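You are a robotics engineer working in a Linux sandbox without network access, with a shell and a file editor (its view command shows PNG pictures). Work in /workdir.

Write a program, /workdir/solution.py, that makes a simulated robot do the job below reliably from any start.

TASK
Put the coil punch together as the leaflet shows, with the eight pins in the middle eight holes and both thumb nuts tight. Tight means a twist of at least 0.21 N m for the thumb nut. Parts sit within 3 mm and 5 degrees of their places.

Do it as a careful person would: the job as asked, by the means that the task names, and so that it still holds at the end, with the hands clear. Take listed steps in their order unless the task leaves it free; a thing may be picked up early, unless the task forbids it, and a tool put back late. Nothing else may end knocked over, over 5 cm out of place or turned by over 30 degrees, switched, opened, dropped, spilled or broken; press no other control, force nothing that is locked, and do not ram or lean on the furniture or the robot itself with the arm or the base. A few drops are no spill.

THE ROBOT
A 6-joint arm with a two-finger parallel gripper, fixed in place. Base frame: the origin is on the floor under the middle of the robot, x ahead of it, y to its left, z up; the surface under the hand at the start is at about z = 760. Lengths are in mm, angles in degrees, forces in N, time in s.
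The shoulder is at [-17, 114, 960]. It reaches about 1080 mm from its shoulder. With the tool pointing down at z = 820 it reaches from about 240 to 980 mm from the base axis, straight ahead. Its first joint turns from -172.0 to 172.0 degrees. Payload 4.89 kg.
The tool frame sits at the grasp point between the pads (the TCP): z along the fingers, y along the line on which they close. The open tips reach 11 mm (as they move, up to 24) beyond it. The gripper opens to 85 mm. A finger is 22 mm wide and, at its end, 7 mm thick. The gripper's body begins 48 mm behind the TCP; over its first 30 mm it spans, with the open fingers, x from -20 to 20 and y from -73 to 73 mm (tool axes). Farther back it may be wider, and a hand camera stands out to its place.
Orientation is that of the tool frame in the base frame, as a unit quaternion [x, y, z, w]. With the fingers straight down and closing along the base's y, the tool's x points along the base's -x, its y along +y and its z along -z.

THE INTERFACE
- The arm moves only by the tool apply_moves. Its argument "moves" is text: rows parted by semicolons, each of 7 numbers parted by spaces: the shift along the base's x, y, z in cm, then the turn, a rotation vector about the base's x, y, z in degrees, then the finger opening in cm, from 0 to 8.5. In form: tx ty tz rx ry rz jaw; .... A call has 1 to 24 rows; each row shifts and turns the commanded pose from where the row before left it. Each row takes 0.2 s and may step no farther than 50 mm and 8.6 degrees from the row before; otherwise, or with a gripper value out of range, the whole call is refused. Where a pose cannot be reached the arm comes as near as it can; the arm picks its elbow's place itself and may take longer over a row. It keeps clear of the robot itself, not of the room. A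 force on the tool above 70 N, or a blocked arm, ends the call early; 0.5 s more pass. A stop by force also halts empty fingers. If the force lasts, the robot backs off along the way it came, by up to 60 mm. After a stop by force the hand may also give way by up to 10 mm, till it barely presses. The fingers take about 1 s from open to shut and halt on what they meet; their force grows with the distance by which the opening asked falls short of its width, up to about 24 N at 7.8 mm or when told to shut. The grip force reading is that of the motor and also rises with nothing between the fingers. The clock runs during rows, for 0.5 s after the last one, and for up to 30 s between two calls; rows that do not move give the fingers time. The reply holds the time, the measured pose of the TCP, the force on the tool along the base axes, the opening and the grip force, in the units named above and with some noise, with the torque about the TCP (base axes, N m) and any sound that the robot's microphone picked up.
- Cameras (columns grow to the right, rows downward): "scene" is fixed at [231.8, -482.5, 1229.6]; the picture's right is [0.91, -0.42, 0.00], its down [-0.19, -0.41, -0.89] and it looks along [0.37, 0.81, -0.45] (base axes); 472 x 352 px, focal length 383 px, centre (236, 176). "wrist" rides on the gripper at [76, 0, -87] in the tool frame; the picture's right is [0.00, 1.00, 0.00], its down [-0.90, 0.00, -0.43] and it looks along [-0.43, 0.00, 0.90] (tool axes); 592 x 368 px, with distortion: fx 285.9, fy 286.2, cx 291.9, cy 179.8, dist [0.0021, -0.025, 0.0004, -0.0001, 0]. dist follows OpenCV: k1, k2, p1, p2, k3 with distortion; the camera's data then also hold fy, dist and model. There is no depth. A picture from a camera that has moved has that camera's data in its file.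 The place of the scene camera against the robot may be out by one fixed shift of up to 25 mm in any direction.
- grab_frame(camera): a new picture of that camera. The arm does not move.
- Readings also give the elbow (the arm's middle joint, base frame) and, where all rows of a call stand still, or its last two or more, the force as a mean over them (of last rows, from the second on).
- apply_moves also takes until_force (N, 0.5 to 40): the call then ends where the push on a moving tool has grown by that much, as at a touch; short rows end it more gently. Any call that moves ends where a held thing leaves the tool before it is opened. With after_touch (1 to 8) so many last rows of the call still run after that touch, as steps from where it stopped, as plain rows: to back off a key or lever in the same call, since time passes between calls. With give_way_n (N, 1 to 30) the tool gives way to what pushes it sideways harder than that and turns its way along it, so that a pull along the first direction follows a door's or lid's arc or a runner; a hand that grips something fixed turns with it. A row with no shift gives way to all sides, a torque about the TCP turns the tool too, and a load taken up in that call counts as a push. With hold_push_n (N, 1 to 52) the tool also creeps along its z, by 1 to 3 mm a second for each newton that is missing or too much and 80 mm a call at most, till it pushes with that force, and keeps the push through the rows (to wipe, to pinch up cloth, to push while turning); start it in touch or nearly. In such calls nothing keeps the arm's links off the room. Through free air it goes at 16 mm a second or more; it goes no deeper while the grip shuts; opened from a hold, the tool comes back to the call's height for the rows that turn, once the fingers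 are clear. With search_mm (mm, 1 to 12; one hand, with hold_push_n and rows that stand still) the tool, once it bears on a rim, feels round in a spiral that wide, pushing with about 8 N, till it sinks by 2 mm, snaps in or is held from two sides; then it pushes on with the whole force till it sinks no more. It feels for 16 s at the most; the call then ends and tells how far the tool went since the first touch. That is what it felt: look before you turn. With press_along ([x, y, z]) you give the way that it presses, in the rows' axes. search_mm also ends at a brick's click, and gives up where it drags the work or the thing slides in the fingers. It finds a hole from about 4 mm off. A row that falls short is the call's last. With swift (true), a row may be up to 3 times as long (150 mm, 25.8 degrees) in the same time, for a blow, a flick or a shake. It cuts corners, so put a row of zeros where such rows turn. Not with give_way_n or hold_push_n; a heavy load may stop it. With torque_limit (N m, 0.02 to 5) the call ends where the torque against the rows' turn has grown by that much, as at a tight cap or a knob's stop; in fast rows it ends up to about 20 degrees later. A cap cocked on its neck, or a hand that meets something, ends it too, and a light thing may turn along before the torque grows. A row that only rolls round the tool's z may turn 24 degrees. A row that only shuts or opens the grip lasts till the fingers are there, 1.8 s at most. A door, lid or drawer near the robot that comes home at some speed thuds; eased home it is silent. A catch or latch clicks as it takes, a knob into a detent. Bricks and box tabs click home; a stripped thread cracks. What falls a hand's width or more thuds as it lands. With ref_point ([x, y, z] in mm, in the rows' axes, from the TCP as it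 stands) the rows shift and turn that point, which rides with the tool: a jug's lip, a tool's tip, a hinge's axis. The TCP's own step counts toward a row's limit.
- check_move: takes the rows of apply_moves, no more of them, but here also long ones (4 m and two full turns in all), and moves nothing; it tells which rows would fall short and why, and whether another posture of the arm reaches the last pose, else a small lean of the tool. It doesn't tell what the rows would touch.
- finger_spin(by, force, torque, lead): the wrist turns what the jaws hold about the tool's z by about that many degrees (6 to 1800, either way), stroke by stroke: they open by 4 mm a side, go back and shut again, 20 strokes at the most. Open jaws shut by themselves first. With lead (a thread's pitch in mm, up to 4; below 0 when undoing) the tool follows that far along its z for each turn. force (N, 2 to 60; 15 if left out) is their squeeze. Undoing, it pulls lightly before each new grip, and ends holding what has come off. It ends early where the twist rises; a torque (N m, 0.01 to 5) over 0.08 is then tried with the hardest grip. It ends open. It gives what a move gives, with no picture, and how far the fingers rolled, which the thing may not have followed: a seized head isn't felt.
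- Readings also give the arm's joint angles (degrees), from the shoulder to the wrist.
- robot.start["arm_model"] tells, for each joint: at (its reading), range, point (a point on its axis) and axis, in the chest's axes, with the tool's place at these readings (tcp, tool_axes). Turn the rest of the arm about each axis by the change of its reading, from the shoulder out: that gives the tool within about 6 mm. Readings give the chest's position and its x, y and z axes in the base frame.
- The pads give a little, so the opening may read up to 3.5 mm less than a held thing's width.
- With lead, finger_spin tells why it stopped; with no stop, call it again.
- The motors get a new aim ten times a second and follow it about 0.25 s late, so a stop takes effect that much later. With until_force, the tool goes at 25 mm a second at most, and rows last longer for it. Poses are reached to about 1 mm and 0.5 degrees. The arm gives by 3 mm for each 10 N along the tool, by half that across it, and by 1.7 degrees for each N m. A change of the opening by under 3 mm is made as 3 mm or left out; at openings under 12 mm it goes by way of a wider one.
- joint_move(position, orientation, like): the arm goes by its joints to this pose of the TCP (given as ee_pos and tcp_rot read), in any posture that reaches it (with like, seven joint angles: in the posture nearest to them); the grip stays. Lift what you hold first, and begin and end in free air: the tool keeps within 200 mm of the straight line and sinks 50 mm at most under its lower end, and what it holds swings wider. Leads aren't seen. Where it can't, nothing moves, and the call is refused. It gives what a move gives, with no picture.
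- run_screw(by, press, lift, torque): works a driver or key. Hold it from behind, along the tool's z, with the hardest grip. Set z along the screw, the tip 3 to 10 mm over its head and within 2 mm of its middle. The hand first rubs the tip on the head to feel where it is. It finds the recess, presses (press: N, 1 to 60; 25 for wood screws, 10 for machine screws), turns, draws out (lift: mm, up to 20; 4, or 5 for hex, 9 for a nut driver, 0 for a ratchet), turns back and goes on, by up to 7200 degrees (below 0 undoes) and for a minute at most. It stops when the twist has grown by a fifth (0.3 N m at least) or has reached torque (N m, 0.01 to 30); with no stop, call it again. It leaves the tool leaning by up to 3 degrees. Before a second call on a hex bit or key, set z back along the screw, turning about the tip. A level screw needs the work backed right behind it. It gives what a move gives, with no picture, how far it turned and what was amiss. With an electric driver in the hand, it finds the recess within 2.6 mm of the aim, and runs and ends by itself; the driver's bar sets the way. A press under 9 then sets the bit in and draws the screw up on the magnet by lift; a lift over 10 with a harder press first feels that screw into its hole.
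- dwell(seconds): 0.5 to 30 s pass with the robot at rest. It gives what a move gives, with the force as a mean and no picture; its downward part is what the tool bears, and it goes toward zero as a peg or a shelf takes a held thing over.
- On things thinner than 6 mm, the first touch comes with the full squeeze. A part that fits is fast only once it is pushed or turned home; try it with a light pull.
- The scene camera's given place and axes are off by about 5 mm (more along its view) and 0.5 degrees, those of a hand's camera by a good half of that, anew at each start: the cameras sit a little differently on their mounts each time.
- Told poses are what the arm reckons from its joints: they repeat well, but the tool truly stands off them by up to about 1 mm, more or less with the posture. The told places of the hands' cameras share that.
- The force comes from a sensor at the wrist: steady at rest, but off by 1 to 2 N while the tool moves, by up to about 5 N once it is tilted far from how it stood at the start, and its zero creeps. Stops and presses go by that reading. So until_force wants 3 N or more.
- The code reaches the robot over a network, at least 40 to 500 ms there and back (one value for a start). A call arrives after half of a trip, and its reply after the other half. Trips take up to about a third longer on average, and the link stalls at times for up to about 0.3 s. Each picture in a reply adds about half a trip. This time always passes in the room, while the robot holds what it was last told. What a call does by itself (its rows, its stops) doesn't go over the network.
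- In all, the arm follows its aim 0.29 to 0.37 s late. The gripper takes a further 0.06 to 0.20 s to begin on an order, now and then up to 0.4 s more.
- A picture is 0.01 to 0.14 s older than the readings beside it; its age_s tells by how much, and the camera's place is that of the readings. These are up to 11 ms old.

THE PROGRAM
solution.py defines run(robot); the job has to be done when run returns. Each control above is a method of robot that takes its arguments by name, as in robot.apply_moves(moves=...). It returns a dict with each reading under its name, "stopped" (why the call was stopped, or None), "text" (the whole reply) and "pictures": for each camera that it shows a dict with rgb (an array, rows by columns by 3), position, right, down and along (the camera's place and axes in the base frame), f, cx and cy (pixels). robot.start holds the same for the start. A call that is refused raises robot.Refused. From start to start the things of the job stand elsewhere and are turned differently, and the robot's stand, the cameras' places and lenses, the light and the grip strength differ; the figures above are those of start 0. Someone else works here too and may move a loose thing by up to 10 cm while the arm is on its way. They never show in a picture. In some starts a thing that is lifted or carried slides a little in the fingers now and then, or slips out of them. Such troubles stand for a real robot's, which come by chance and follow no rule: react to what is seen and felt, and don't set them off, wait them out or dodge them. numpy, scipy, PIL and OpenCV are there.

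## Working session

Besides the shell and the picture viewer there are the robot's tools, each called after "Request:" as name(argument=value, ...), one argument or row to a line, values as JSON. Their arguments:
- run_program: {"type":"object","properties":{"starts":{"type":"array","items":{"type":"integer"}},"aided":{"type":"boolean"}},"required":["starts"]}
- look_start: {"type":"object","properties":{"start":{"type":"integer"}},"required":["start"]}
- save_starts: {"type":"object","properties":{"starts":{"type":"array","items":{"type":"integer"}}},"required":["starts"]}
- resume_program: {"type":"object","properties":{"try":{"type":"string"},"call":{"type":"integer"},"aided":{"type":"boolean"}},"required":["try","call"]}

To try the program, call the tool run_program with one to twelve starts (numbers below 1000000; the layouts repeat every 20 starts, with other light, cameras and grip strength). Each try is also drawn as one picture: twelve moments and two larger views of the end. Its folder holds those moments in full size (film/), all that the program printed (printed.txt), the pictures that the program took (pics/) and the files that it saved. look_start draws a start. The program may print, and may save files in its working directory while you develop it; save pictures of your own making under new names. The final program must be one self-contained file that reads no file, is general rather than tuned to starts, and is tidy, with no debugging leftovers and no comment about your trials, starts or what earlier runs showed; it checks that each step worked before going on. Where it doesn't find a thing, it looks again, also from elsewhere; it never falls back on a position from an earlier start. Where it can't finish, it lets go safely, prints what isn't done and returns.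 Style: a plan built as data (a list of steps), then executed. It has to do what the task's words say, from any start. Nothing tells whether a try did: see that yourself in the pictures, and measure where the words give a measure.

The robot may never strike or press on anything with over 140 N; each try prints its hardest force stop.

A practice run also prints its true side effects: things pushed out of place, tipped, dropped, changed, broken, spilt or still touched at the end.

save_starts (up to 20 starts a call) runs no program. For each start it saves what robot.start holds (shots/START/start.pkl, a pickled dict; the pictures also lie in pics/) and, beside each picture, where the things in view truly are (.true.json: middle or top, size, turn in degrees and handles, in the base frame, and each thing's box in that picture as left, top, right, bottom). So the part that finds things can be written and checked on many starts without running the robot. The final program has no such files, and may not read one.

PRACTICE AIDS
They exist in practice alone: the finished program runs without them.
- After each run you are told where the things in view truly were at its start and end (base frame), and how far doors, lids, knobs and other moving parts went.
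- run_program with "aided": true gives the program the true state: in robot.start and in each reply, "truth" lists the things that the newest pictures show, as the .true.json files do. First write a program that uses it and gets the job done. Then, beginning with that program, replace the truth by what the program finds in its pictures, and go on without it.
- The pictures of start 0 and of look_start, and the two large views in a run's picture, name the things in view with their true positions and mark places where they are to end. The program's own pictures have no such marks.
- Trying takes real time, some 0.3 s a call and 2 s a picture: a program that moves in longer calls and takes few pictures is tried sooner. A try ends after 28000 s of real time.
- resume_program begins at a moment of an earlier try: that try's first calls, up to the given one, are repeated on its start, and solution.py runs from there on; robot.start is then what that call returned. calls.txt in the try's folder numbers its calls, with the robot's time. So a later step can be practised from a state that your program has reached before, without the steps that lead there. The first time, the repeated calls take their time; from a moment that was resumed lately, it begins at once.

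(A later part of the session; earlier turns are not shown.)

```bash
cd /workdir && cat src/f_bench.py src/g_hand.py
```

```text
# ---------------------------------------------------------------- the bench

STOCK = {BASE: 1, TRAY: 1, BLOCK: 1, CARRIER: 1, STRIPPER: 1, BAR: 1, STOP: 1, NUT: 2, SPRING: 2}


class Bench:
    """What is known of the table: the leaflet, the things of the job, bare cloth and foreign things."""

    def __init__(self, leaflet):
        self.leaflet, self.things = leaflet, []
        self.bare, self.foreign = np.zeros((0, 2)), np.zeros((0, 2))

    def all_of(self, kind):
        return [thing for thing in self.things if thing.kind is kind]

    @property
    def base(self):
        return self.all_of(BASE)[0]

    def loose(self, kind):
        return [thing for thing in self.all_of(kind) if thing not in self.base.riders]

    def others(self, thing):
        """The things that may hide a part of this one."""
        return [other for other in self.things
                if other is not thing and apart(other.pose, thing.pose) < other.kind.radius + thing.kind.radius + 80]

    def add(self, thing):
        self.things.append(thing)
        if thing.kind is BLOCK:
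            thing.riders = [Thing(PIN, thing.pose @ pose(x, y, 4)) for x, y in NESTS]
            self.things += thing.riders

    def take_stock(self, chart):
        """Adds the things that are still missing, and tells whether all are there now."""
        for kind, count in STOCK.items():
            for thing in chart.find(kind, self.things, count - len(self.all_of(kind))):
                self.add(thing)
        return all(len(self.all_of(kind)) == count for kind, count in STOCK.items())

    def note_floor(self, chart):
        bare, foreign, seen = chart.floor(self.things)
        if len(seen):
            fresh = cKDTree(seen)
            self.bare, self.foreign = (np.vstack([old[fresh.query(old)[0] > 3], new])
                                       for old, new in ((self.bare, bare), (self.foreign, foreign)))

    def obstacles(self, without=()):
        points = [thing.skin for thing in self.things + [self.leaflet] if thing not in without]
        points += [np.c_[self.foreign, np.full(len(self.foreign), TABLE + z)] for z in (4, 12, 20)]
        return cKDTree(np.vstack(points), balanced_tree=False)


def gap(obstacles, points, poses, most=30.0):
    """How near these points of the tool's frame come to an obstacle, at any of the poses."""
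    moved = np.vstack([apply(T, points) for T in poses])
    return min(most, obstacles.query(moved, distance_upper_bound=most)[0].min())


# ---------------------------------------------------------------- grips

@dataclass(eq=False)
class Grip:
    tool: np.ndarray        # the tool's pose in the part's frame
    width: float
    opening: float          # before taking and after letting go
    cost: float


def grips(width, tips, spots=((0, 0),), yaws=(0, 180), leans=(0,), room=12.0, cost=0.0):
    """Grips with the fingertips at that height. At yaw 0 the fingers close along the part's y."""
    return [Grip(pose(x, y, tips + 5 + 11 * abs(np.sin(np.radians(lean))), yaw) @ DOWN @ turn(y=lean)
                 @ pose(z=5 - fingertip(width)), width, width + room, cost + abs(lean) / 5)
            for x, y in spots for yaw in yaws for lean in leans]


ROUND = tuple(range(0, 360, 20))
LEANS = (0, -15, 15, -30, 30, -45, 45)
HANDLE = [(0, -72.5)]

# For each part: the turns that leave it the same, the grips to fit it with, and those that merely move it.
TURNS = {TRAY: (0,), STOP: (0, 180), STRIPPER: (0,), CARRIER: (0,), BAR: (0, 180),
         SPRING: ROUND, NUT: ROUND, PIN: ROUND}
GRIPS = {TRAY: grips(13, 9, HANDLE, (-90,), room=16) + grips(13, 9, HANDLE, (90,), room=16, cost=15),
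         STOP: grips(20, 5, yaws=(90, -90)),
         STRIPPER: grips(34, -1), CARRIER: grips(34, 1), BAR: grips(28, 8),
         SPRING: grips(18, 13, yaws=ROUND[::2]), NUT: grips(30, 3, yaws=ROUND[::2]),
         PIN: grips(11, 42.5, [(3, 0)], (180,)) + grips(11, 42.5, [(3, 0)], (0,), cost=5)}
MOVING_GRIPS = {
    TRAY: grips(13, 9, HANDLE, (90, -90), LEANS, room=16)
    + grips(3, 7, [(73, 0), (-73, 0), (73, 35), (-73, 35), (73, -35), (-73, -35)], (90, -90), LEANS, 18, 8)
    + grips(3, 7, [(0, 55), (50, 55), (-50, 55), (45, -55), (-45, -55)], (0, 180), LEANS, 18, 8),
    STOP: grips(20, 5, yaws=(90, -90), leans=LEANS) + grips(56, 5, leans=LEANS, cost=6),
    STRIPPER: grips(34, 1, leans=LEANS), CARRIER: grips(34, 1, leans=LEANS), BAR: grips(28, 8, leans=LEANS),
    SPRING: grips(18, 7, yaws=(0,), leans=LEANS), NUT: grips(30, 3, yaws=(0,), leans=LEANS)}


# ---------------------------------------------------------------- looking, carrying, taking and letting go

OVERHEAD = TABLE + 360      # the hand passes over everything here, the leaflet too
CARRY = TABLE + 150         # what is carried passes over the posts here
LOOK = 70.0                 # a part is measured from this far above its grip


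def overlook(point):
    """A tool pose from which the camera looks down at a point of the table."""
    radius, azimuth = np.hypot(*point), np.degrees(np.arctan2(point[1], point[0]))
    reach = np.clip(radius - 35, 380, 780)
    lean = max(0.0, np.degrees(np.arctan2(radius - reach + 76, 445)) - 14)
    return pose(yaw=azimuth) @ pose(reach, 0, OVERHEAD) @ DOWN @ turn(y=-0.8 * lean)


class Hand:
    """The arm at the bench."""

    def __init__(self, robot):
        self.arm = Arm(robot)
        self.chain = self.arm.chain
        self.bench = None
        self.held = self.grip = self.hold = None        # `hold` is the held thing's pose in the tool's frame

    # -- moving

    def body(self):
        """Points on the hand and its load, in the tool's frame."""
        points = hand_skin(round(self.arm.jaw))
        return np.vstack([points, apply(self.hold, self.held.kind.skin)]) if self.held else points

    def ways(self, goal, points):
        """Waypoints to the goal: straight if it is near, else over the top and ever wider round the leaflet."""
        start = self.arm.aim
        if apart(start, goal) < 90 and angle_between(start, goal) < 30:
            yield [goal]
        for level in (CARRY, CARRY + 60, OVERHEAD - 60):
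            ends = [self.chain.within_reach(raised(T, max(0.0, level - apply(T, points)[:, 2].min())))
                    for T in (start, goal)]
            yield ends + [goal]
            for detour in (70, 140, 220):
                inner = [self.chain.drawn_in(T, min(detour, max(0, np.hypot(*T[:2, 3]) - 450))) for T in ends]
                yield [ends[0], *inner, ends[1], goal]

    def travel(self, goal):
        points = self.body()[::2]
        obstacles = self.bench.obstacles(without=[self.held])
        margin = min(18.0, 0.8 * gap(obstacles, points, [self.arm.aim, goal]))
        for way in self.ways(goal, points):
            poses = self.chain.through(self.arm.aim, way)
            if (gap(obstacles, points, self.chain.through(self.arm.aim, way, 20)) >= margin
                    and self.chain.reaches(*poses[::2]) and self.arm.can_follow(poses)):
                arrived = self.arm.follow(poses, rest=1)
                self.check_hold()
                if not arrived:
                    raise Trouble(f"the arm stopped on its way ({self.arm.reply['stopped']})")
                return
        raise Trouble("there is no free way for the hand")

    def strain(self, poses, opening, obstacles):
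        """The cost of these poses of the empty hand, or None if one is out of reach or too tight."""
        joints = []
        for T in poses:
            joints.append(self.chain.solve(T))
            if joints[-1] is None:
                return None
        room = gap(obstacles, hand_skin(round(opening)), poses)
        if room < 5:
            return None
        return 150 / room + abs(joints[0][5]) / 30 + max(0.0, 45 - joints[-1][2]) / 4

    # -- looking

    def view(self):
        view = self.arm.view()
        if self.held:
            self.held.pose = view.tool @ self.hold
            view.load = copy(self.held)
        return view

    def chart(self, views, middle, half):
        return Map(views, np.subtract(middle, half), np.add(middle, half), self.bench.leaflet)

    def find_leaflet(self):
        self.arm.move(raised(self.arm.aim, OVERHEAD - self.arm.aim[2, 3]), jaw=85)
        views = []
        for azimuth in (12, -20, 40, -5, 25):
            self.arm.move(pose(yaw=azimuth) @ pose(460, 0, OVERHEAD) @ DOWN @ turn(y=-42), rest=1)
            views.append(self.view())
            T, score = find_leaflet(views, pose(850, 100, TABLE, -90), (300, 750), 20, 26, 18)
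            T, score = find_leaflet(views, T, (40, 30), 5, 10, 10)
            if score > 0.5 - 0.04 * len(views):
                self.bench = Bench(leaflet_thing(T))
                return
        raise Trouble("the leaflet is not to be seen")

    def overview(self, offset=(0, 0)):
        """Pictures of the whole table, which runs to both sides of the leaflet."""
        x, y = self.bench.leaflet.pose[:2, 3]
        views = []
        for i, side in enumerate((130, -130, -390, -650)):
            for ahead in (470, 720, 970)[::1 - 2 * (i % 2)]:
                if ahead < x or side < -150:
                    self.arm.move(overlook(np.add((ahead, y + side), offset)), rest=1)
                    views.append(self.view())
        return views

    def whole_chart(self, views):
        return self.chart(views, (725, self.bench.leaflet.pose[1, 3] - 185), (475, 665))

    def calibrate(self):
        """Looks at the base with the hand turned three ways and moved aside, to find the camera's true mount."""
        base = self.bench.base
        above = self.chain.within_reach(pose(*base.pose[:2, 3], TABLE + 250, self.chain.azimuth(base.pose)) @ DOWN)
        above = self.chain.drawn_in(above, 30)
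        views = []
        for T in (above @ pose(yaw=-90), above, raised(above @ pose(50, 40), 30), above @ pose(yaw=90)):
            self.travel(T)
            views.append(self.view())
        self.arm.mount, T = calibrate(views, base.pose, self.arm.mount)
        base.move_to(T)
        return views

    def sight(self, thing, views, reach=12.0, swing=5.0):
        """Measures a thing near its known pose. Tells whether it is there."""
        fit = measure(views, thing.kind, thing.pose, reach, swing, self.bench.others(thing), lift=0.7)
        if fit.good(0.5):
            thing.move_to(fit.pose)
        return fit.good(0.5)

    def search(self, thing):
        """Seeks a thing that is not where it was: round that place first, then all over the table."""
        middle, views = thing.pose[:2, 3], []
        known = [other for other in self.bench.things if other is not thing and other not in thing.riders]
        for offset in ((0, 0), (-70, 70), (-70, -70), None):
            if offset:
                self.travel(overlook(middle + offset))
                views.append(self.view())
                chart = self.chart(views, middle, thing.kind.radius + 150)
            else:
                chart = self.whole_chart(self.overview())
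            for found in chart.find(thing.kind, [other for other in known if other.kind is thing.kind]):
                thing.move_to(found.pose)
                return
        raise Trouble(f"the {thing.kind.name} is not to be found")

    # -- taking and letting go

    def check_hold(self):
        if self.held and self.arm.opening < max(self.grip.width - 5, 0.8):
            thing, self.held = self.held, None
            thing.pose = self.arm.pose @ self.hold
            raise Trouble(f"the {thing.kind.name} has slipped out of the fingers")

    def taking(self, thing, grip, obstacles):
        """The cheapest turn of a thing for this grip, as (cost, turn), or None."""
        options = []
        for yaw in TURNS[thing.kind]:
            T = thing.pose @ pose(yaw=yaw) @ grip.tool
            cost = self.strain([T, raised(T, LOOK / 2), raised(T, LOOK)], grip.opening, obstacles)
            if cost is not None:
                options.append((cost, yaw))
        return min(options, default=None)

    def choose(self, thing, options):
        """The best of the (cost, grip, plan) options whose grip can be had where the thing lies, or None."""
        obstacles = self.bench.obstacles(without=[thing])
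        best = None
        for cost, grip, plan in sorted(options, key=lambda option: option[0]):
            if best and cost > best[0] - 5:
                break
            take = self.taking(thing, grip, obstacles)
            if take and (not best or cost + take[0] < best[0]):
                best = (cost + take[0], take[1], grip, plan)
                if len(TURNS[thing.kind]) > 2:
                    break
        if best:
            thing.pose = thing.pose @ pose(yaw=best[1])
        return best and best[2:]

    def approach(self, thing, grip):
        """Looks at a thing from above its grip. Tells whether it lies as the grip was chosen for."""
        before = thing.pose
        self.travel(raised(thing.pose @ grip.tool, LOOK))
        self.arm.grip(grip.opening)
        if not self.sight(thing, [self.view()]):
            self.search(thing)
            return False
        return apart(before, thing.pose) < 8 and angle_between(before, thing.pose) < 4

    def take(self, thing, grip):
        goal = thing.pose @ grip.tool
        self.arm.settle(raised(goal, 35), across=0.4, height=0.6, heading=0.3)
        if not (self.arm.rise(-15, step=15) and self.arm.rise(-20, step=2.5, until_force=6)):
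            self.arm.rise(LOOK)
            raise Trouble(f"the fingers met something on their way to the {thing.kind.name}")
        self.arm.grip(0)
        if not -4.5 < self.arm.opening - grip.width < 2.5:
            self.arm.grip(grip.opening)
            self.arm.rise(LOOK)
            raise Trouble(f"the fingers did not close on the {thing.kind.name}")
        for other in self.bench.things:
            other.riders = [rider for rider in other.riders if rider is not thing]
        self.held, self.grip = thing, grip
        self.hold = inv(self.arm.pose) @ thing.pose
        self.hold[1, 3] = inv(grip.tool)[1, 3]

    def lift(self, height=LOOK):
        self.arm.move(raised(self.arm.aim, min(height, 30)), step=8)
        if height > 30:
            self.arm.rise(height - 30)
        self.check_hold()

    def weigh_up(self, view):
        """Measures how the thing sits in the fingers, where it may have slid or swung."""
        view = copy(view)
        view.load = None
        kind, T = self.held.kind, view.tool @ self.hold
        pads = inv(self.hold) @ pose(z=fingertip(self.grip.width) - 6)
        yaw = 0.5 if len(kind.yaws) > 1 else 0.0
        fit = refine([view], kind, T, (0.7, 0.7, 0.4, 0.4, 0.7, yaw), pivot=pads)
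        if not fit.good(0.7):
            slid = sweep([view], kind, T, (8, 0, 8, 0, 14, 0), pivot=pads)
            other = refine([view], kind, slid, (2, 0.7, 2, 0.4, 3, yaw), pivot=pads)
            fit = other if other.support > fit.support + 0.05 else fit
        if not fit.good(0.45, 15):
            raise Trouble(f"the {kind.name} cannot be made out in the fingers")
        self.hold = inv(view.tool) @ fit.pose

    def let_go(self, rise=LOOK):
        thing, self.held = self.held, None
        thing.pose = self.arm.pose @ self.hold
        self.arm.grip(self.grip.opening)
        self.arm.move(self.chain.within_reach(raised(self.arm.aim, rise)), step=20, rest=1)

    def set_down(self, place):
        """Stands the held thing on the table."""
        thing = self.held
        self.travel(raised(place @ inv(self.hold), LOOK))
        self.weigh_up(self.view())
        self.arm.move(raised(place @ inv(self.hold), LOOK))
        if not self.arm.move(raised(place @ inv(self.hold), 5), step=5, until_force=6):
            self.lift()
            raise Trouble(f"something is in the way where the {thing.kind.name} was to be put down")
        self.arm.rise(-7, step=1, until_force=3)
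        self.let_go()
        thing.pose = place
        if not self.sight(thing, [self.view()]):
            self.search(thing)
```

```bash
cd /workdir && cat src/h_work.py && for f in build.sh dev_log.py res.sh lg show.py devlib.py plan.py; do echo "#### $f"; cat $f; done
```

```text
# ---------------------------------------------------------------- the work

@dataclass
class Step:
    name: str
    action: object
    kind: Kind = None
    seat: np.ndarray = None     # the part's place in the base's frame
    mouth: float = POST_TOP     # height of its underside where it meets post, dowel or hole


STAR = [(1, 0), (-1, 0), (0, 1), (0, -1), (0.8, 0.8), (-0.8, -0.8), (0.8, -0.8), (-0.8, 0.8)]


class Fitter(Hand):
    """Carries out the steps."""

    def survey(self, step):
        if not self.bench:
            self.find_leaflet()
        views = self.overview()
        chart = self.whole_chart(views)
        if not self.bench.take_stock(chart):
            chart = self.whole_chart(views + self.overview((-60, 110)))
            if not self.bench.take_stock(chart):
                raise Trouble("not all the parts are to be seen")
        self.bench.note_floor(chart)
        self.calibrate()

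    def seating(self, step):
        """The grips with which the hand can bring a part to its seat, as options for `choose`."""
        base = self.bench.base
        obstacles = self.bench.obstacles(without=[base, *base.riders, *self.bench.all_of(step.kind)])
        for grip in GRIPS[step.kind]:
            T = base.pose @ step.seat @ grip.tool
            cost = self.strain([T, raised(T, step.mouth - step.seat[2, 3] + 25)], grip.opening, obstacles)
            if cost is not None:
                yield cost + grip.cost, grip, None

    def fetch(self, step):
        """Takes a part for the step, with a grip that serves at its seat."""
        for _ in range(5):
            thing = min(self.bench.loose(step.kind), key=lambda part: apart(part.pose, self.bench.base.pose))
            choice = self.choose(thing, self.seating(step))
            if not choice:
                raise Trouble(f"there is no grip for the {thing.kind.name}")
            if self.approach(thing, choice[0]):
                self.take(thing, choice[0])
                self.lift()
                return
        raise Trouble(f"the {step.kind.name} cannot be taken")

    def aim_at(self, step):
        """Looks at the base and at the held part from beside the seat. Gives the seat's pose."""
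        base = self.bench.base
        target = self.bench.all_of(CARRIER)[0] if step.kind is PIN else base
        above = raised(base.pose @ step.seat, step.mouth - step.seat[2, 3] + (12 if step.kind is PIN else 25))
        stand = above @ inv(self.hold)
        if step.kind is PIN:
            stand = above @ pose(y=31) @ inv(self.hold)
        else:
            obstacles = self.bench.obstacles(without=[self.held])
            stand = raised(stand, max(0.0, CARRY - above[2, 3]))
            middle = (inv(stand) @ base.pose)[:2, 3]
            sides = [stand @ pose(np.clip(middle[0] + 25, -60, 60), y) for y in both(55)]
            stand = max(sides, key=lambda T: self.chain.reaches(T) * gap(obstacles, self.body(), [T])
                        - 0.05 * apart(T, base.pose))
        self.travel(stand)
        view = self.view()
        self.weigh_up(view)
        if not self.sight(target, [view], 6 if step.kind is PIN else 12):
            self.search(base)
            raise Trouble("the base has moved")
        if step.kind is PIN:
            return target.pose @ pose(step.seat[0, 3], 0, -29)
        return base.pose @ step.seat

    def bring_over(self, step, seat):
        """Holds the part right above its mouth."""
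        mouth = raised(seat, step.mouth - step.seat[2, 3]) @ inv(self.hold)
        self.arm.move(raised(mouth, min(25.0, self.arm.aim[2, 3] - mouth[2, 3]) if step.kind is not STOP else 100))
        self.arm.settle(raised(mouth, 3), self.hold[:3, 3], 0.2, heading=0.08 if step.kind.radius > 100 else 0.3)

    def thread_on(self, step):
        """Lowers the held part past its mouth. Gives its seat."""
        for _ in range(5):
            seat = self.aim_at(step)
            self.bring_over(step, seat)
            if self.arm.rise(-9, step=1, until_force=4 if step.kind is PIN else 5):
                return seat
            self.lift(10)
        raise Trouble(f"the {step.kind.name} does not go on")

    def height_over(self, seat):
        return (self.arm.pose @ self.hold)[2, 3] - seat[2, 3]

    def slide_down(self, seat):
        """Lowers the held part to its seat. Where it catches, it is rocked under a light push."""
        for attempt in range(8):
            if self.height_over(seat) < 4 or self.arm.rise(3 - self.height_over(seat), step=3, until_force=5):
                return
            middle = raised(self.arm.aim, -1.5)
            self.arm.follow([shifted(middle, [x, y, 0]) for x, y in STAR] + [middle], rest=2, until_force=14)
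        raise Trouble(f"the {self.held.kind.name} sticks on its way down")

    def put_on(self, step):
        if not self.held:
            self.fetch(step)
        thing = self.held
        seat = self.thread_on(step)
        self.slide_down(seat)
        self.arm.rise(-5, step=1, until_force=3)
        self.let_go()
        self.confirm(thing, step)

    def confirm(self, thing, step):
        base = self.bench.base
        seat = base.pose @ step.seat
        thing.pose = seat
        fit = refine([self.view()], thing.kind, seat, (1, 1, 2, 0.5, 0.5, 0.5), self.bench.others(thing))
        base.riders.append(thing)

    def screw_on(self, step):
        self.fetch(step)
        seat = self.aim_at(step)
        self.bring_over(step, seat)


PLAN = [
    Step("find the parts", Fitter.survey),
    Step("paper stop on the dowels", Fitter.put_on, STOP, pose(DOWEL_X, -32, DECK), DECK + 14),
    Step("stripper plate on the posts", Fitter.put_on, STRIPPER, pose(0, ROW, 43)),
    *[Step(f"spring {n} on its post", Fitter.put_on, SPRING, pose(x, ROW, 49)) for n, x in enumerate(POSTS, 1)],
    Step("pin carrier on the springs", Fitter.put_on, CARRIER, pose(0, ROW, 74)),
    *[Step(f"pin {n} in its hole", Fitter.put_on, PIN, pose(x, ROW, 45), 86) for n, x in enumerate(HOLES[2:10], 1)],
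    Step("pressure bar on the posts", Fitter.put_on, BAR, pose(0, ROW, 86)),
    Step("nut", Fitter.screw_on, NUT, pose(POSTS[0], ROW, 107)),
]


def run(robot):
    fitter = Fitter(robot)
    for step in PLAN:
        step.action(fitter, step)
#### build.sh
#!/bin/sh
cd /workdir; cat src/*.py > core.py; cat core.py $@ > solution.py
#### dev_log.py

import pickle,time,traceback,sys,base64
np.set_printoptions(precision=2,suppress=True,linewidth=200)
LOG=open('log.txt','w'); VIEWS=[]; NCALL=[0]; FITTER=[None]
KINDS={k.name:k for k in list(globals().values()) if isinstance(k,Kind)}
def log(*a): print(f'[{NCALL[0]}]',*a,file=LOG,flush=True)
def _wrap(owner,name,after=None,before=None):
    g=globals(); f=getattr(owner,name) if owner else g[name]
    def w(*a,**k):
        if before: before(*a,**k)
        r=f(*a,**k)
        if after: after(r,*a,**k)
        return r
    if owner: setattr(owner,name,w)
    else: g[name]=w
def _state(h):
    b=h.bench
    if not b: return None
    ix=lambda t:[i for i,o in enumerate(b.things) if o is t][0]
    return dict(things=[(t.kind.name,t.pose,[ix(r) for r in t.riders]) for t in b.things],leaf=b.leaflet.pose,bare=b.bare.astype(np.int16),foreign=b.foreign.astype(np.int16),
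        mount=h.arm.mount,aim=h.arm.aim,jaw=h.arm.jaw,held=h.held and (ix(h.held),h.hold,(h.grip.tool,h.grip.width,h.grip.opening,h.grip.cost)),call=NCALL[0])
def _restore(h,d):
    h.bench=b=Bench(leaflet_thing(d['leaf'])); b.things=[Thing(KINDS[k],T) for k,T,_ in d['things']]
    for t,(_,_,r) in zip(b.things,d['things']): t.riders=[b.things[i] for i in r]
    b.bare,b.foreign=d['bare'].astype(float),d['foreign'].astype(float); h.arm.mount,h.arm.aim,h.arm.jaw=d['mount'],d['aim'],d['jaw']; NCALL[0]=d['call']
    if d['held']: h.held,h.hold,h.grip=b.things[d['held'][0]],d['held'][1],Grip(*d['held'][2])
def _v(v,*a):
    v.n=len(VIEWS); VIEWS.append(0); log('view',v.n)
    h=FITTER[0]
    pickle.dump(dict(v=(v.rgb.astype(np.uint8),v.pose,v.tool,v.opening),load=v.load and (v.load.kind.name,v.load.pose),things=[(t.kind.name,t.pose) for t in h.bench.things] if h.bench else [],leaf=h.bench and h.bench.leaflet.pose),open(f'v{v.n:03d}.pkl','wb'))
_wrap(Hand,'view',_v)
def _init(r,s,*a):
    FITTER[0]=s
    if STATE: _restore(s,STATE)
_wrap(Hand,'__init__',_init)
def _f(r,s,poses,jaw=None,rest=0,**o):
    if o or not r or not poses: log('  move',len(poses),o,'OK' if r else 'STOP '+str(s.reply['stopped']).replace('the force on the tool changed by as much as was asked','F').replace('stopped in ','').split(';')[0][:70],'z %.1f'%(s.pose[2,3]-TABLE),'F',s.force.round(1),'M',s.torque,'w',s.opening)
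_wrap(Arm,'follow',_f)
_wrap(Arm,'settle',lambda r,s,goal,point=(0,0,0),*a,**k:log('  settle',(apply(goal,point)-apply(s.pose,point)).ravel(),rotvec(goal@inv(s.pose))))
def _r(r,views,kind,T,spread,others=(),pivot=SAME,prior=None):
    if sys._getframe(3).f_code.co_name not in('find','<listcomp>','calibrate'):
        log('  fit',sys._getframe(2).f_code.co_name,kind.name,[getattr(v,'n',0) for v in views],'d',six_of(inv(T@pivot)@r.pose@pivot),'at',r.pose[:3,3].round(1),round(yaw_of(r.pose),2),'sup %.2f/%d'%(r.support,r.count))
_wrap(None,'refine',_r)
_wrap(None,'calibrate',lambda r,*a:log('calib',r[0][:3,3],six_of(inv(a[2])@r[0]),r[1][:3,3],round(yaw_of(r[1]),2)))
_wrap(None,'find_leaflet',lambda r,*a:log('leaflet',r[0][:2,3],round(yaw_of(r[0])),round(r[1],2)))
_wrap(Trouble,'__init__',before=lambda s,m,*a:log('TROUBLE',m))
class _Robot:
    def __init__(s,r): 
        s.r=r; s.start=dict(r.start); s.Refused=r.Refused
        if STATE: s.start['pictures']={'wrist':dict(right=[1,0,0],down=[0,1,0],along=[0,0,1],position=[0,0,0])}
    def __getattr__(s,n):
        def f(**k):
            NCALL[0]+=1; r=getattr(s.r,n)(**k); t=r.get('text','')
            if n=='check_move' and 'every row is in reach' not in t: log('check',t[:200])
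            if n=='finger_spin': log('spin',k,{a:b for a,b in r.items() if a not in('text','pictures','tcp_rot','elbow','joint angles','chest position','chest axes','time_s','finger_force')})
            for w in ('thud','click','crack'):
                if w in t: log('SOUND',w)
            return r
        return f
for _i,_s in enumerate(PLAN):
    def _mk(a,i):
        def w(f,s):
            log('== ',i,s.name,'t=%.0f cpu=%.0f'%(f.arm.reply['time_s'],time.process_time()))
            pickle.dump((i,_state(f)),open(f's{NCALL[0]:04d}.pkl','wb')); return a(f,s)
        return w
    _s.action=_mk(_s.action,_i)
_run=run; STATE=None
def resume(blob,last=None):
    global STATE
    i,STATE=pickle.loads(base64.b64decode(blob)); PLAN[:]=PLAN[i:last]
def run(robot):
    try: _run(_Robot(robot))
    except Exception: log(traceback.format_exc()); print('CRASH',traceback.format_exc()[-300:])
    if FITTER[0]: pickle.dump((len(PLAN),_state(FITTER[0])),open(f's{NCALL[0]:04d}.pkl','wb'))
    log('END')
#### res.sh
#!/bin/sh
# res.sh RUN CALL [last step] [extra tail]
set -e; cd /workdir; echo "raise SystemExit" > solution.py; python - "$@" <<'PY'
import sys,glob,base64
f=glob.glob(f'/workdir/runs/{sys.argv[1]}*/s{int(sys.argv[2]):04d}.pkl')[0]
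open('/tmp/res_tail.py','w').write(f"\nresume({base64.b64encode(open(f,'rb').read())!r},{sys.argv[3] if len(sys.argv)>3 else None})\n"); print(f.split('/')[3])
PY
./build.sh dev_log.py /tmp/res_tail.py $4
#### lg
#!/bin/sh
grep -v '\] view\|move 0 {} OK' /workdir/runs/$1*/log.txt | sed 's/^[^[]*\[/[/; s/  */ /g; s/\[ /[/g; s/ \]/]/g; s/.until_force.: //' | cut -c1-200
#### show.py
from devlib import *
KINDS={k.name:k for k in (BASE,TRAY,STOP,STRIPPER,CARRIER,BAR,SPRING,NUT,PIN,BLOCK)}
def rundir(r): return glob.glob(f'/workdir/runs/{r}*')[0]
def load(r,n):
    d=pickle.load(open(f'{rundir(r)}/v{n:03d}.pkl','rb')); v=mkview(*d['v'])
    if d['load']: v.load=Thing(KINDS[d['load'][0]],d['load'][1])
    v.things=[Thing(KINDS[k],T) for k,T in d['things']]; v.leaf=d['leaf']
    return v
if __name__=='__main__':
    r=sys.argv[1]; sc=float(sys.argv[2]); nc=int(sys.argv[3]); crop=eval(sys.argv[4]) or (0,592,0,368); ims=[]
    for a in sys.argv[5:]:
        v=load(r,int(a.rstrip('o')))
        if a.endswith('o'):
            im=overlay(v,[],sc); 
            for t in v.things:
                w=copy(v); own=v.load and np.allclose(t.pose,v.load.pose)
                if own: w.load=None
                o=Outline(w,t.kind,t.pose,[x for x in v.things if x is not t and not(own)])
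                for u in (o.uv+.5)*sc-.5: cv2.circle(im,tuple(np.round(u).astype(int).tolist()),1,(255,0,255),-1)
        else: im=overlay(v,[],sc)
        im=im[int(crop[2]*sc):int(crop[3]*sc),int(crop[0]*sc):int(crop[1]*sc)].copy(); cv2.putText(im,a,(4,16),0,.5,(255,0,0),2); ims.append(im)
    tile(ims,nc)
#### devlib.py
import pickle,json,time,glob,sys
from PIL import Image
from core import *
np.set_printoptions(precision=1,suppress=True,linewidth=200)
PIC0=pickle.load(open('/workdir/shots/0/start.pkl','rb'))['pictures']['wrist']
def mkview(rgb,told,tool,opening,fix=np.eye(4)):
    p=dict(PIC0);p.update(rgb=rgb); return View(p,tool,inv(tool)@told@fix,opening)
def truth(s):
    T={}
    for c in ['scene','wrist']:
        for t in json.load(open(f'/workdir/shots/{s%20}/pics/000_{c}.true.json'))['things']: T[(t['name'],tuple(t['centre']))]=t
    return list(T.values())
def overlay(view,things,sc=2,others=()):
    im=cv2.resize(view.rgb.astype(np.uint8),None,fx=sc,fy=sc,interpolation=cv2.INTER_CUBIC)
    for t in things:
        o=Outline(view,t.kind,t.pose,others)
        if len(o.uv)<4: continue
        m,f=o.match(1.5)
        for u,ok in zip((o.uv+.5)*sc-.5,f&(abs(m)<.7)): cv2.circle(im,tuple(np.round(u).astype(int).tolist()),1,(0,255,0) if ok else (255,0,255),-1)
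    return im
def tile(ims,nc,fn='/workdir/v/s.png'):
    ims=list(ims)
    while len(ims)%nc: ims.append(ims[0]*0)
    Image.fromarray(np.vstack([np.hstack(ims[i:i+nc]) for i in range(0,len(ims),nc)])).save(fn)
#### plan.py
from devlib import *
KINDS={k.name:k for k in (BASE,TRAY,STOP,STRIPPER,CARRIER,BAR,SPRING,NUT,PIN,BLOCK)}
COL=dict(zip(KINDS,[(40,110,170),(200,30,30),(220,180,0),(130,130,140),(220,180,0),(30,30,30),(0,160,0),(230,150,0),(255,255,255),(150,90,50)]))
def draw(bench,label='',extra=(),sc=3.0):
    y0=bench.leaflet.pose[1,3]
    xs=np.arange(1200,200,-sc); ys=np.arange(y0+450,y0-700,-sc); xy=grid(xs,ys).reshape(len(xs),len(ys),2)
    im=np.full(xy.shape[:2]+(3,),90,np.uint8)
    for P,c in ((bench.bare,(225,225,225)),(bench.foreign,(200,0,200))):
        if len(P): im[cKDTree(P).query(xy,distance_upper_bound=3.2)[0]<4]=c
    im[bench.leaflet.covers(xy)]=(160,200,160)
    for t in bench.things: im[t.covers(xy)]=COL[t.kind.name]
    cor=Thing(Kind('c',[Box(both(75),(-183,-65),(0,1)),Box(both(15),(-215,-65),(0,1))],[]),bench.base.pose)
    for t in [cor,*extra]:
        m=t.covers(xy); im[m&~ndimage.binary_erosion(m)]=(255,0,0) if t is cor else (0,0,255)
    r=np.hypot(xy[...,0]+17,xy[...,1]-114); im[abs(r-975)<1.5]=(0,200,200)
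    cv2.putText(im,str(label),(4,18),0,.6,(255,255,0),2); return im
def bench_of(s,L=pickle.load(open('/workdir/layouts.pkl','rb'))):
    d=L[s]; b=Bench(leaflet_thing(d['leaf'])); b.bare,b.foreign=d['bare'],d['foreign']
    for k,T in d['things']: b.add(Thing(KINDS[k],T))
    return b
if __name__=='__main__': tile([draw(bench_of(s),s,sc=3.6) for s in range(20)],5)
```

```bash
cd /workdir && ./build.sh dev_log.py && OMP_NUM_THREADS=1 python plan.py && ls runs | tail -12 && ./lg 021 | tail -60
```

```text
017_start15
018_start15
019_start15
020_start15
021_start15
022_start15
023_start15
024_start15
025_start15
026_start5
027_start5
028_start5
[307] move 8 {6} OK z 70.3 F [0. -0.4 0.3] M [0.06 0. 0.02] w 23.3
[314] fit weigh_up punch pin [43] d [0.32 -0.22 0.16 -0.36 -0.36 -0.] at [795.9 208.5 857.8] -91.08 sup 0.89/55
[314] fit measure pin carrier [43] d [0.08 0.12 0.13 -0. -0. 0.03] at [764. 213.7 833.9] -91.13 sup 0.97/110
[324] settle [0.18 -0. 0.08] [0.21 -0.03 -0.05]
[325] move 9 {4} OK z 146.5 F [-0.8 -0.4 -0.1] M [0.04 -0.11 0.02] w 10.8
[326] move 11 {5} OK z 115.2 F [-0.7 -0.5 -0.2] M [0.06 -0.11 0.03] w 10.8
[327] move 5 {3} OK z 111.7 F [-0.6 -0.4 2.3] M [0.06 -0.06 0.02] w 10.8
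[330] fit confirm punch pin [44] d [-0.62 0.75 -1.84 -0.18 -0.19 0.] at [763.8 207.9 803.2] -91.13 sup 0.82/28
[330] == 11 pin 6 in its hole t=518 cpu=29
[334] fit measure punch pin [45] d [0.6 0.09 -0.04 0. -0. 0.] at [698.8 -48.2 764.] 101.66 sup 0.70/50
[336] settle [0.15 0.12 -0.34] [-0.31 -0.19 -0.03]
[338] move 8 {6} OK z 70.7 F [-0.5 -0.6 0.] M [0.07 -0.07 0.02] w 23.5
[345] fit weigh_up punch pin [46] d [0. -0.08 0.09 -0.26 -0.31 0.] at [795. 194.7 857.1] -91.01 sup 0.93/56
[345] fit measure pin carrier [46] d [-0.19 -0.05 0.01 -0. -0. 0.08] at [764. 213.9 833.9] -91.04 sup 0.98/102
[355] settle [-0.12 0.2 0.48] [0.24 0.18 -0.04]
[356] move 9 {4} OK z 146.9 F [0.1 -0.8 0.3] M [0.09 0. 0.] w 10.8
[357] move 11 {5} OK z 114.9 F [-0.3 -0.9 0.6] M [0.08 -0.08 0.02] w 10.8
[358] move 5 {3} STOP row 5: F z 112.3 F [0. -1. 0.5] M [0.12 -0.01 0.02] w 10.8
[361] fit confirm punch pin [47] d [-0.93 0.09 -1.3 -0.03 -0.26 0.] at [762.9 195.5 803.7] -91.13 sup 0.77/30
[361] == 12 pin 7 in its hole t=566 cpu=30
[365] fit measure punch pin [48] d [-0.08 -0.09 -0.22 -0. -0. 0.] at [740.2 -70.6 763.8] -178.34 sup 0.64/50
[367] settle [-0.05 -0.02 0.48] [-0.12 0.23 -0.17]
[369] move 8 {6} OK z 70.0 F [-0.1 -0.5 0.5] M [0.05 -0.01 0.] w 23.3
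[375] fit weigh_up punch pin [49] d [0.15 -0.25 0.14 0.38 -0.48 -0.] at [795. 182.8 857.8] -91.1 sup 0.93/55
[375] fit measure pin carrier [49] d [0.5 0.12 0.11 -0. -0. -0.06] at [764.1 214.2 834.1] -91.1 sup 0.96/92
[381] settle [-0.14 -0.12 0.31] [-0.17 -0.08 -0.]
[382] move 9 {4} OK z 146.2 F [-0.4 -0.8 0.5] M [0.09 -0.06 0.01] w 10.8
[383] move 11 {5} OK z 114.6 F [-0.5 -0.9 0.5] M [0.12 -0.08 0.] w 10.8
[384] move 5 {3} STOP row 5: F z 111.0 F [-0.5 -0.4 1.1] M [0.04 -0.09 0.03] w 10.8
[387] fit confirm punch pin [50] d [-0.84 0.9 -1.13 -0.18 -0.23 0.] at [763.5 182.7 803.9] -91.13 sup 0.83/30
[387] == 13 pin 8 in its hole t=604 cpu=31
[391] fit measure punch pin [51] d [0.67 -0.71 -0.23 0. 0. 0.] at [705.3 -78. 763.8] 161.66 sup 0.72/50
[392] settle [-0.17 0.32 0.37] [-0.34 0.05 -0.15]
[394] move 8 {6} OK z 69.9 F [0. -0.4 0.6] M [0.04 -0.01 0.03] w 22.3
[400] fit weigh_up punch pin [52] d [0.4 -0.27 0.11 -0.56 -0.36 0.] at [793.4 166.9 857.9] -91.04 sup 0.93/54
[400] fit measure pin carrier [52] d [0. 0.83 -0.02 -0. 0. -0.92] at [764.1 214.2 834.] -91.05 sup 0.92/84
[404] settle [-0.04 -0.04 -0.62] [-0.01 0.03 -0.01]
[405] move 9 {4} OK z 146.7 F [-0.7 -0.6 0.2] M [0.05 -0.1 0.01] w 10.8
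[406] move 11 {5} OK z 114.9 F [-0.4 -0.7 0.8] M [0.07 -0.07 0.01] w 10.8
[407] move 5 {3} STOP row 5: F z 111.1 F [-0.4 -1.3 1.1] M [0.16 -0.03 0.01] w 10.8
[410] fit confirm punch pin [53] d [-0.77 0.93 -1.56 -0.23 -0.23 0.] at [763.2 170. 803.4] -91.13 sup 0.83/30
[410] == 14 pressure bar on the posts t=640 cpu=32
[414] fit measure pressure bar [54] d [1.3 0.35 0.61 -0. -0. -0.14] at [510.2 527.9 760.6] -72.22 sup 0.98/132
[415] settle [0. 0.06 -0.09] [-0.07 -0.09 -0.2]
[417] move 8 {6} OK z 32.8 F [-0.4 -0.3 0.6] M [0.03 -0.05 0.01] w 40.3
[423] fit weigh_up pressure bar [55] d [0. -0.16 0.43 -0. -0.46 0.04] at [708.5 188.8 910.5] -90.88 sup 0.98/57
[423] fit measure punch base [55] d [-0.01 0.39 -0.32 -0. 0. 0.03] at [738.6 214.1 759.7] -91.1 sup 1.00/43
[434] settle [0.07 0. 0.18] [0.1 0.06 0.03]
[435] move 9 {5} OK z 151.1 F [0. -0.1 -1.] M [0. -0.02 0.03] w 28.1
[436] move 10 {5} OK z 121.7 F [0.4 -2.4 -0.9] M [-0.03 -0.1 -0.02] w 28.1
[437] move 5 {3} STOP row 5: F z 119.3 F [-0.4 -1.2 -1.3] M [0.1 -0.07 -0.01] w 28.1
[440] fit confirm pressure bar [56] d [2.08 -0.46 0.3 0.02 -0.08 -0.02] at [763.1 211.6 846.] -91.11 sup 0.92/121
[440] == 15 nut t=683 cpu=33
[444] fit measure thumb nut [57] d [0.48 -0.43 0.13 -0. 0. -0.] at [596.2 -103.3 760.1] -140.0 sup 0.89/63
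[448] settle [0.03 -0.24 0.37] [-0.11 0.02 0.15]
[450] move 8 {6} OK z 26.6 F [-0.6 -1.1 0.4] M [0.13 -0.08 0.] w 40.3
[456] fit weigh_up thumb nut [58] d [0.5 -0.15 -0.18 -0.04 -0.23 -0.] at [738.6 235.4 909.9] -90.78 sup 0.82/57
[456] fit measure punch base [58] d [-0.06 -0.28 -0.08 0. 0. -0.08] at [738.3 214.2 759.6] -91.17 sup 1.00/88
[460] settle [-0.14 0.08 -0.13] [-0.02 -0.1 -0.28]
[460] END
```

View /workdir/v/s.png

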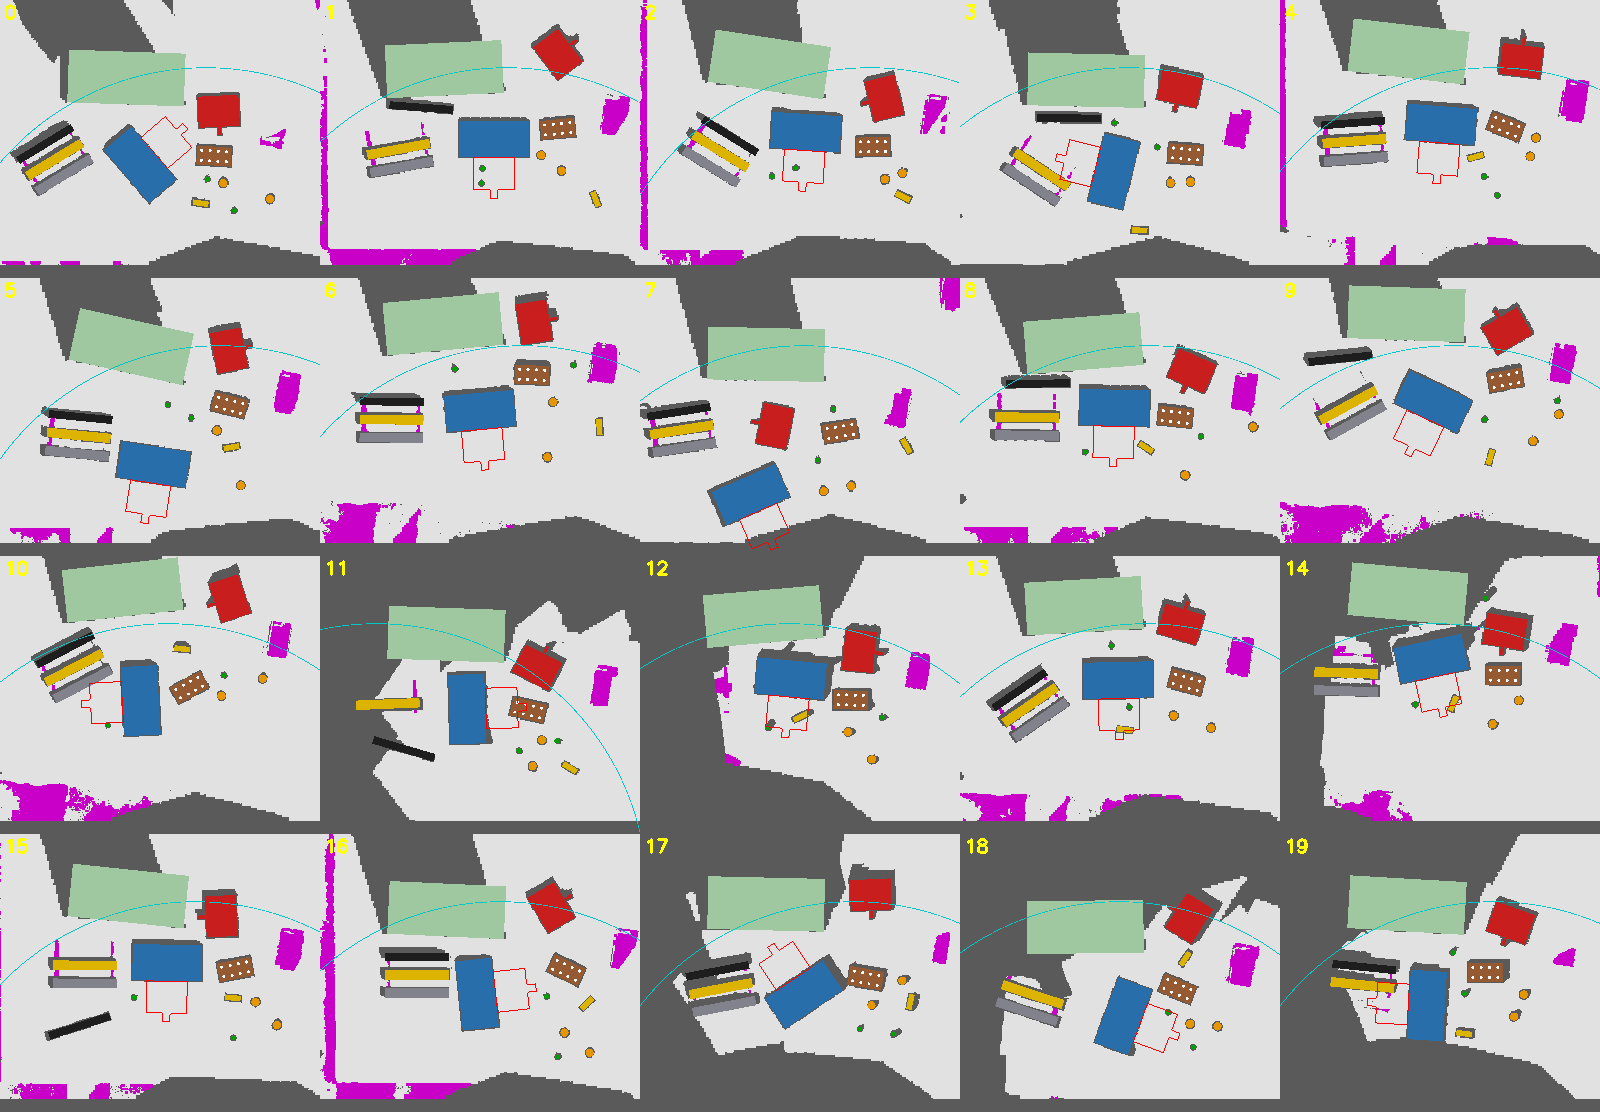

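```bash
cd /workdir && cat dev_x1.py dev_x2.py; cat t_x3.py | head -30; ./lg 025 | tail -30; ./lg 028 | tail -24
```

```text
import pickle
def aim_camera(arm, point, dist, az, lean):
    """camera looks at point along azimuth az, leaning `lean` from straight down"""
    d=np.array([np.cos(np.radians(az))*np.sin(np.radians(lean)),np.sin(np.radians(az))*np.sin(np.radians(lean)),-np.cos(np.radians(lean))])
    T=pose(yaw=az)@turn(y=-(lean-25.5+8))@DOWN
    cam=(T@arm.first_mount)[:3,3]
    T[:3,3]=np.array(point)-dist*d-cam
    return T
def run(robot):
    arm=Arm(robot); out={}
    def shot(n,T):
        ok=arm.chain.solve(T) is not None
        low=min(apply(T,np.vstack([s.skin(8) for s in hand(85)]))[:,2])
        print(n,T[:3,3].round(),ok,round(low))
        if not ok: return
        up=shifted(T,[0,0,max(0,1000-T[2,3])])
        arm.move(shifted(arm.aim,[0,0,max(0,1000-arm.aim[2,3])]),up,T,rest=1); v=arm.view(); out[n]=(v.rgb.astype(np.uint8),v.told,v.tool,v.opening)
    B=pose(728,342,TABLE,-94)
    for i,y in enumerate((-90,0,90)):
        T=pose(700,342,1010,y)@DOWN
        shot(f'cal{i}',T)
    shot('cal3',pose(640,300,1040,0)@DOWN)
    shot('slot0',aim_camera(arm,apply(B,[0,-65,20]),260,-4,55))
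    shot('slot1',aim_camera(arm,apply(B,[50,-65,20]),230,-4,40))
    shot('slot2',aim_camera(arm,apply(B,[-50,-65,20]),250,20,50))
    shot('slot3',aim_camera(arm,apply(B,[0,-65,20]),300,-4,68))
    C=np.array([846,74,775.])
    shot('tray0',aim_camera(arm,C,200,0,15))
    shot('tray1',aim_camera(arm,C,220,0,45))
    shot('tray2',aim_camera(arm,C,220,60,35))
    shot('tray3',aim_camera(arm,C,220,-70,35))
    R=np.array([658,650,775.])
    shot('rest0',aim_camera(arm,R,280,50,20))
    shot('rest1',aim_camera(arm,R,280,110,30))
    pickle.dump(out,open('x.pkl','wb'))
    # positioning
    T=pose(600,342,900,0)@DOWN
    arm.move(raised(T,100),T,rest=1)
    rng=np.random.default_rng(0)
    for i in range(6):
        G=shifted(T,np.r_[rng.uniform(-30,30,2),0])@pose(yaw=rng.uniform(-20,20))
        off=np.zeros(6); line=''
        arm.move(raised(G,15))
        for k in range(4):
            C=pose(*off[:3])@shifted(turn(*off[3:])@shifted(G,-G[:3,3]),G[:3,3])
            if i<3: arm.move(raised(C,12),C,step=6)
            else: arm.move(C)
            e=np.r_[G[:3,3]-arm.pose[:3,3],rotvec(G@inv(arm.pose))]
            off+=e; print(i,k,e.round(2))

import pickle
def run(robot):
    arm=Arm(robot)
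    T=pose(700,215,930,20)@DOWN
    arm.move(raised(T,100),T,jaw=30)
    rng=np.random.default_rng(1); out={}
    for name in ('pos','yaw','tilt'):
        o=[]
        for k in range(110 if name=='pos' else 60):
            d=np.zeros(6)
            if name=='pos': d[:2]=rng.uniform(-2,2,2)
            if name=='yaw': d[5]=rng.uniform(-1.5,1.5)
            if name=='tilt': d[3:5]=rng.uniform(-1,1,2)
            G=turn(*d[3:])@T; G[:3,3]=T[:3,3]+d[:3]
            arm.follow([G],rest=1); o.append(np.r_[d,arm.pose[:3,3]-T[:3,3],rotvec(arm.pose@inv(T)),arm.reply['joint angles']])
        out[name]=np.array(o)
    out['text']=arm.reply['text']
    pickle.dump(out,open('q.pkl','wb'))
from t_x2 import *
from scipy.optimize import least_squares
def fitgeo(views,build,p0,T,solids,sig):
    p=np.r_[np.zeros(3),p0].astype(float); 
    for reach in (3,2.5,2,1.5,1.5):
        E=build(p[3:]); Tn=T@pose(p[0],p[1],0,p[2]); obs=[]
        for v in views:
            k=Kind('k',solids(p[3:]),[E]); o=Outline(v,k,Tn); m,f=o.match(reach)
            idx=[np.where((E[:,:3]==q).all(1))[0][0] for q in o.points]
            obs.append((v,np.array(idx)[f],(o.uv+o.normal*m[:,None])[f],o.normal[f]))
        def res(q):
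            E=build(q[3:]); Tn=T@pose(q[0],q[1],0,q[2])
            return np.concatenate([((v.project(apply(Tn,E[i,:3]))-uv)*n).sum(1) for v,i,uv,n in obs]+[(q[3:]-p0)/sig])
        r=least_squares(res,p,loss='cauchy',f_scale=.5); p=r.x
    print(p.round(2),np.median(abs(r.fun))); return p,T@pose(p[0],p[1],0,p[2])
def L(a,b,n):
    return line(a,b,np.linalg.norm(np.array(a,float)-b)/(n+.5))
def R(x,y,z,n):
    c=[(x[0],y[0],z),(x[1],y[0],z),(x[1],y[1],z),(x[0],y[1],z)]
    return np.vstack([L(c[i-1],c[i],n) for i in range(4)])
def build(p):
    ax,ay,h,bx,by,zf,w,ye,H,cx,cy,ix,iy,ys=p
    return np.vstack([R(both(ax),both(ay),h,20),R(both(bx),both(by),zf,20),R(both(w),(ye,ys),H,6),R(both(cx),both(cy),0.5,20),R(both(ix),both(iy),h-.3,20)])
def solids(p):
    ax,ay,h,bx,by,zf,w,ye,H,cx,cy,ix,iy,ys=p
    return [Box(both(ax),both(ay),(0,zf)),Box(both(ax),(-ay,-by),(0,h)),Box(both(ax),(by,ay),(0,h)),Box((-ax,-bx),both(ay),(0,h)),Box((bx,ax),both(ay),(0,h)),Box(both(w),(ye,ys),(0,H))]
views=[V[f'tray{i}'] for i in range(4)]
T=measure(views,TRAY,pose(846,74,TABLE,-166)@pose(0,15),6,3).pose; T[2,3]=760
p,T=fitgeo(views,build,np.array([73.7,56,20,71.5,53.5,2.5,6.5,-86,30,73.7,56,71.5,53.5,-57]),T@pose(-.8,0),solids,2)
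k=Kind('k',solids(p[3:]),[build(p[3:])])
[469] settle [0.16 -0.02 -0.13] [0. 0. 0.11]
[470] move 15 {4} STOP row 10: F z 141.1 F [0.1 -0.4 0.9] M [0.1 0.02 0.01] w 30.0
[470] X nut z 114.6
[472] spin {'by': 360, 'force': 15, 'torque': 0.3, 'lead': 1.25} {'stopped': None, 'ee_pos': [764.9, 311.9, 899.9], 'wrist_force': [-0.8, -0.4, 0.4], 'mean force': [-0.71, -0.18, 0.32], 'wrist_torque'
[472] X nut z 113.4 yaw 29.0 t 754.3 [764.9 311.9]
[474] spin {'by': 720, 'force': 15, 'torque': 0.3, 'lead': 1.25} {'stopped': None, 'ee_pos': [765.3, 312.3, 897.5], 'wrist_force': [-0.1, -0.9, 0.0], 'mean force': [-0.36, -1.01, -0.28], 'wrist_torque
[474] X nut z 111.0 yaw 29.0 t 808.9 [765.3 312.3]
[476] spin {'by': 720, 'force': 15, 'torque': 0.3, 'lead': 1.25} {'stopped': None, 'ee_pos': [764.8, 312.4, 895.0], 'wrist_force': [-0.2, -0.6, 0.7], 'mean force': [-0.18, -0.5, 0.56], 'wrist_torque':
[476] X nut z 108.5 yaw 29.0 t 862.7 [764.8 312.4]
[478] spin {'by': 720, 'force': 15, 'torque': 0.3, 'lead': 1.25} {'stopped': 'the twist at the wrist rose to the torque asked for', 'ee_pos': [765.2, 312.3, 893.7], 'wrist_force': [-0.6, -0.5, -0.3], 
[478] X nut z 107.2 yaw 24.0 t 900.7 [765.2 312.3]
[479] END
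[43] X [6.1 -5.5 -2.8] [-0.11 -0.13 -0.01] 8.1 [1.83 -1.15 2.18 0.35 0.3 -0.3]
[44] X [4.1 -5.6 -4.] [-0.08 -0.02 -0.02] 8.1 [1.69 -1.51 3.58 0.19 0.31 -0.3]
[50] X turn -18.5 pred -18.0 post err [0.86 -4.19 -0.31] [-69.16 10.83 -0.]
[54] fit measure punch base [17] d [-0.1 -0.43 0.14 0. 0. 0.01] at [491.1 357. 760.1] -117.49 sup 0.96/247
[56] move 8 {6} OK z 82.5 F [0.2 -0.3 0.6] M [0.03 0.03 0.01] w 31.6
[58] X [4.3 -8.7 -3.5] [-0.13 0.02 -0.03] 8.1 [1.79 -2.55 2.32 0.41 0.65 -0.18]
[59] X [2.4 -6.4 -3.6] [-0.03 -0.01 -0.01] 8.1 [1.43 -2.3 3.72 0.15 0.63 -0.18]
[65] X turn -18.3 pred -18.0 post err [1.31 -4.25 -0.14] [-62.09 32.32 -0.]
[69] fit measure punch base [19] d [0.18 0.19 -0.21 0. 0. 0.02] at [458.6 372.6 759.8] -135.78 sup 0.95/177
[71] move 8 {6} OK z 81.1 F [-0.2 -0.3 0.8] M [0.05 -0.01 0.02] w 31.6
[73] X [-6.8 4.8 -0.9] [0.08 0.09 -0.01] 8.1 [0.2 2.77 3.66 -0.36 -0.02 -0.36]
[74] X [-9.3 2.7 -2.3] [0.06 0.08 -0.05] 8.1 [1.13 3.27 3.96 -0.45 0.19 -0.31]
[80] X turn -16.0 pred -14.5 post err [-4.57 -0.84 0.21] [41.83 -43.01 0.]
[84] fit measure punch base [21] d [-0.41 -0.47 -0.22 -0. 0. 0.03] at [484.5 355. 759.8] -151.76 sup 0.90/312
[86] move 8 {6} OK z 80.9 F [0.2 -0.1 0.4] M [0.01 0.03 0.02] w 31.6
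[88] X [15.6 4.8 0.7] [-0.05 0.17 0.01] 8.1 [2.26 -5.57 -0.24 0.63 0.16 -0.2]
[89] X [19. 6. 0.3] [0. 0.05 0.1] 8.1 [2.09 -6.49 -0.64 0.69 0.26 -0.3]
[95] X turn -4.8 pred -4.4 post err [9.84 -3.39 0.22] [-52.87 -28.36 -0.]
[99] fit measure punch base [23] d [0.54 -0.22 0.04 -0. 0. 0.05] at [439.2 331.5 760.] -156.49 sup 0.91/169
[101] move 8 {6} OK z 82.0 F [0.1 -0.2 0.7] M [0.02 0.04 0.01] w 31.6
[103] X [7.5 14.2 0.4] [0.13 0.02 0.] 8.1 [-2.09 3.32 0.02 -0.6 -0.16 -0.44]
[104] X [5.4 14.5 0.] [0.11 -0.09 0.04] 8.1 [-1.95 2.58 -0.08 -0.58 -0.05 -0.67]
[110] X turn 11.3 pred 7.4 post err [7.37 1.19 -0.04] [-11.6 -48.64 0.]
[110] END
```

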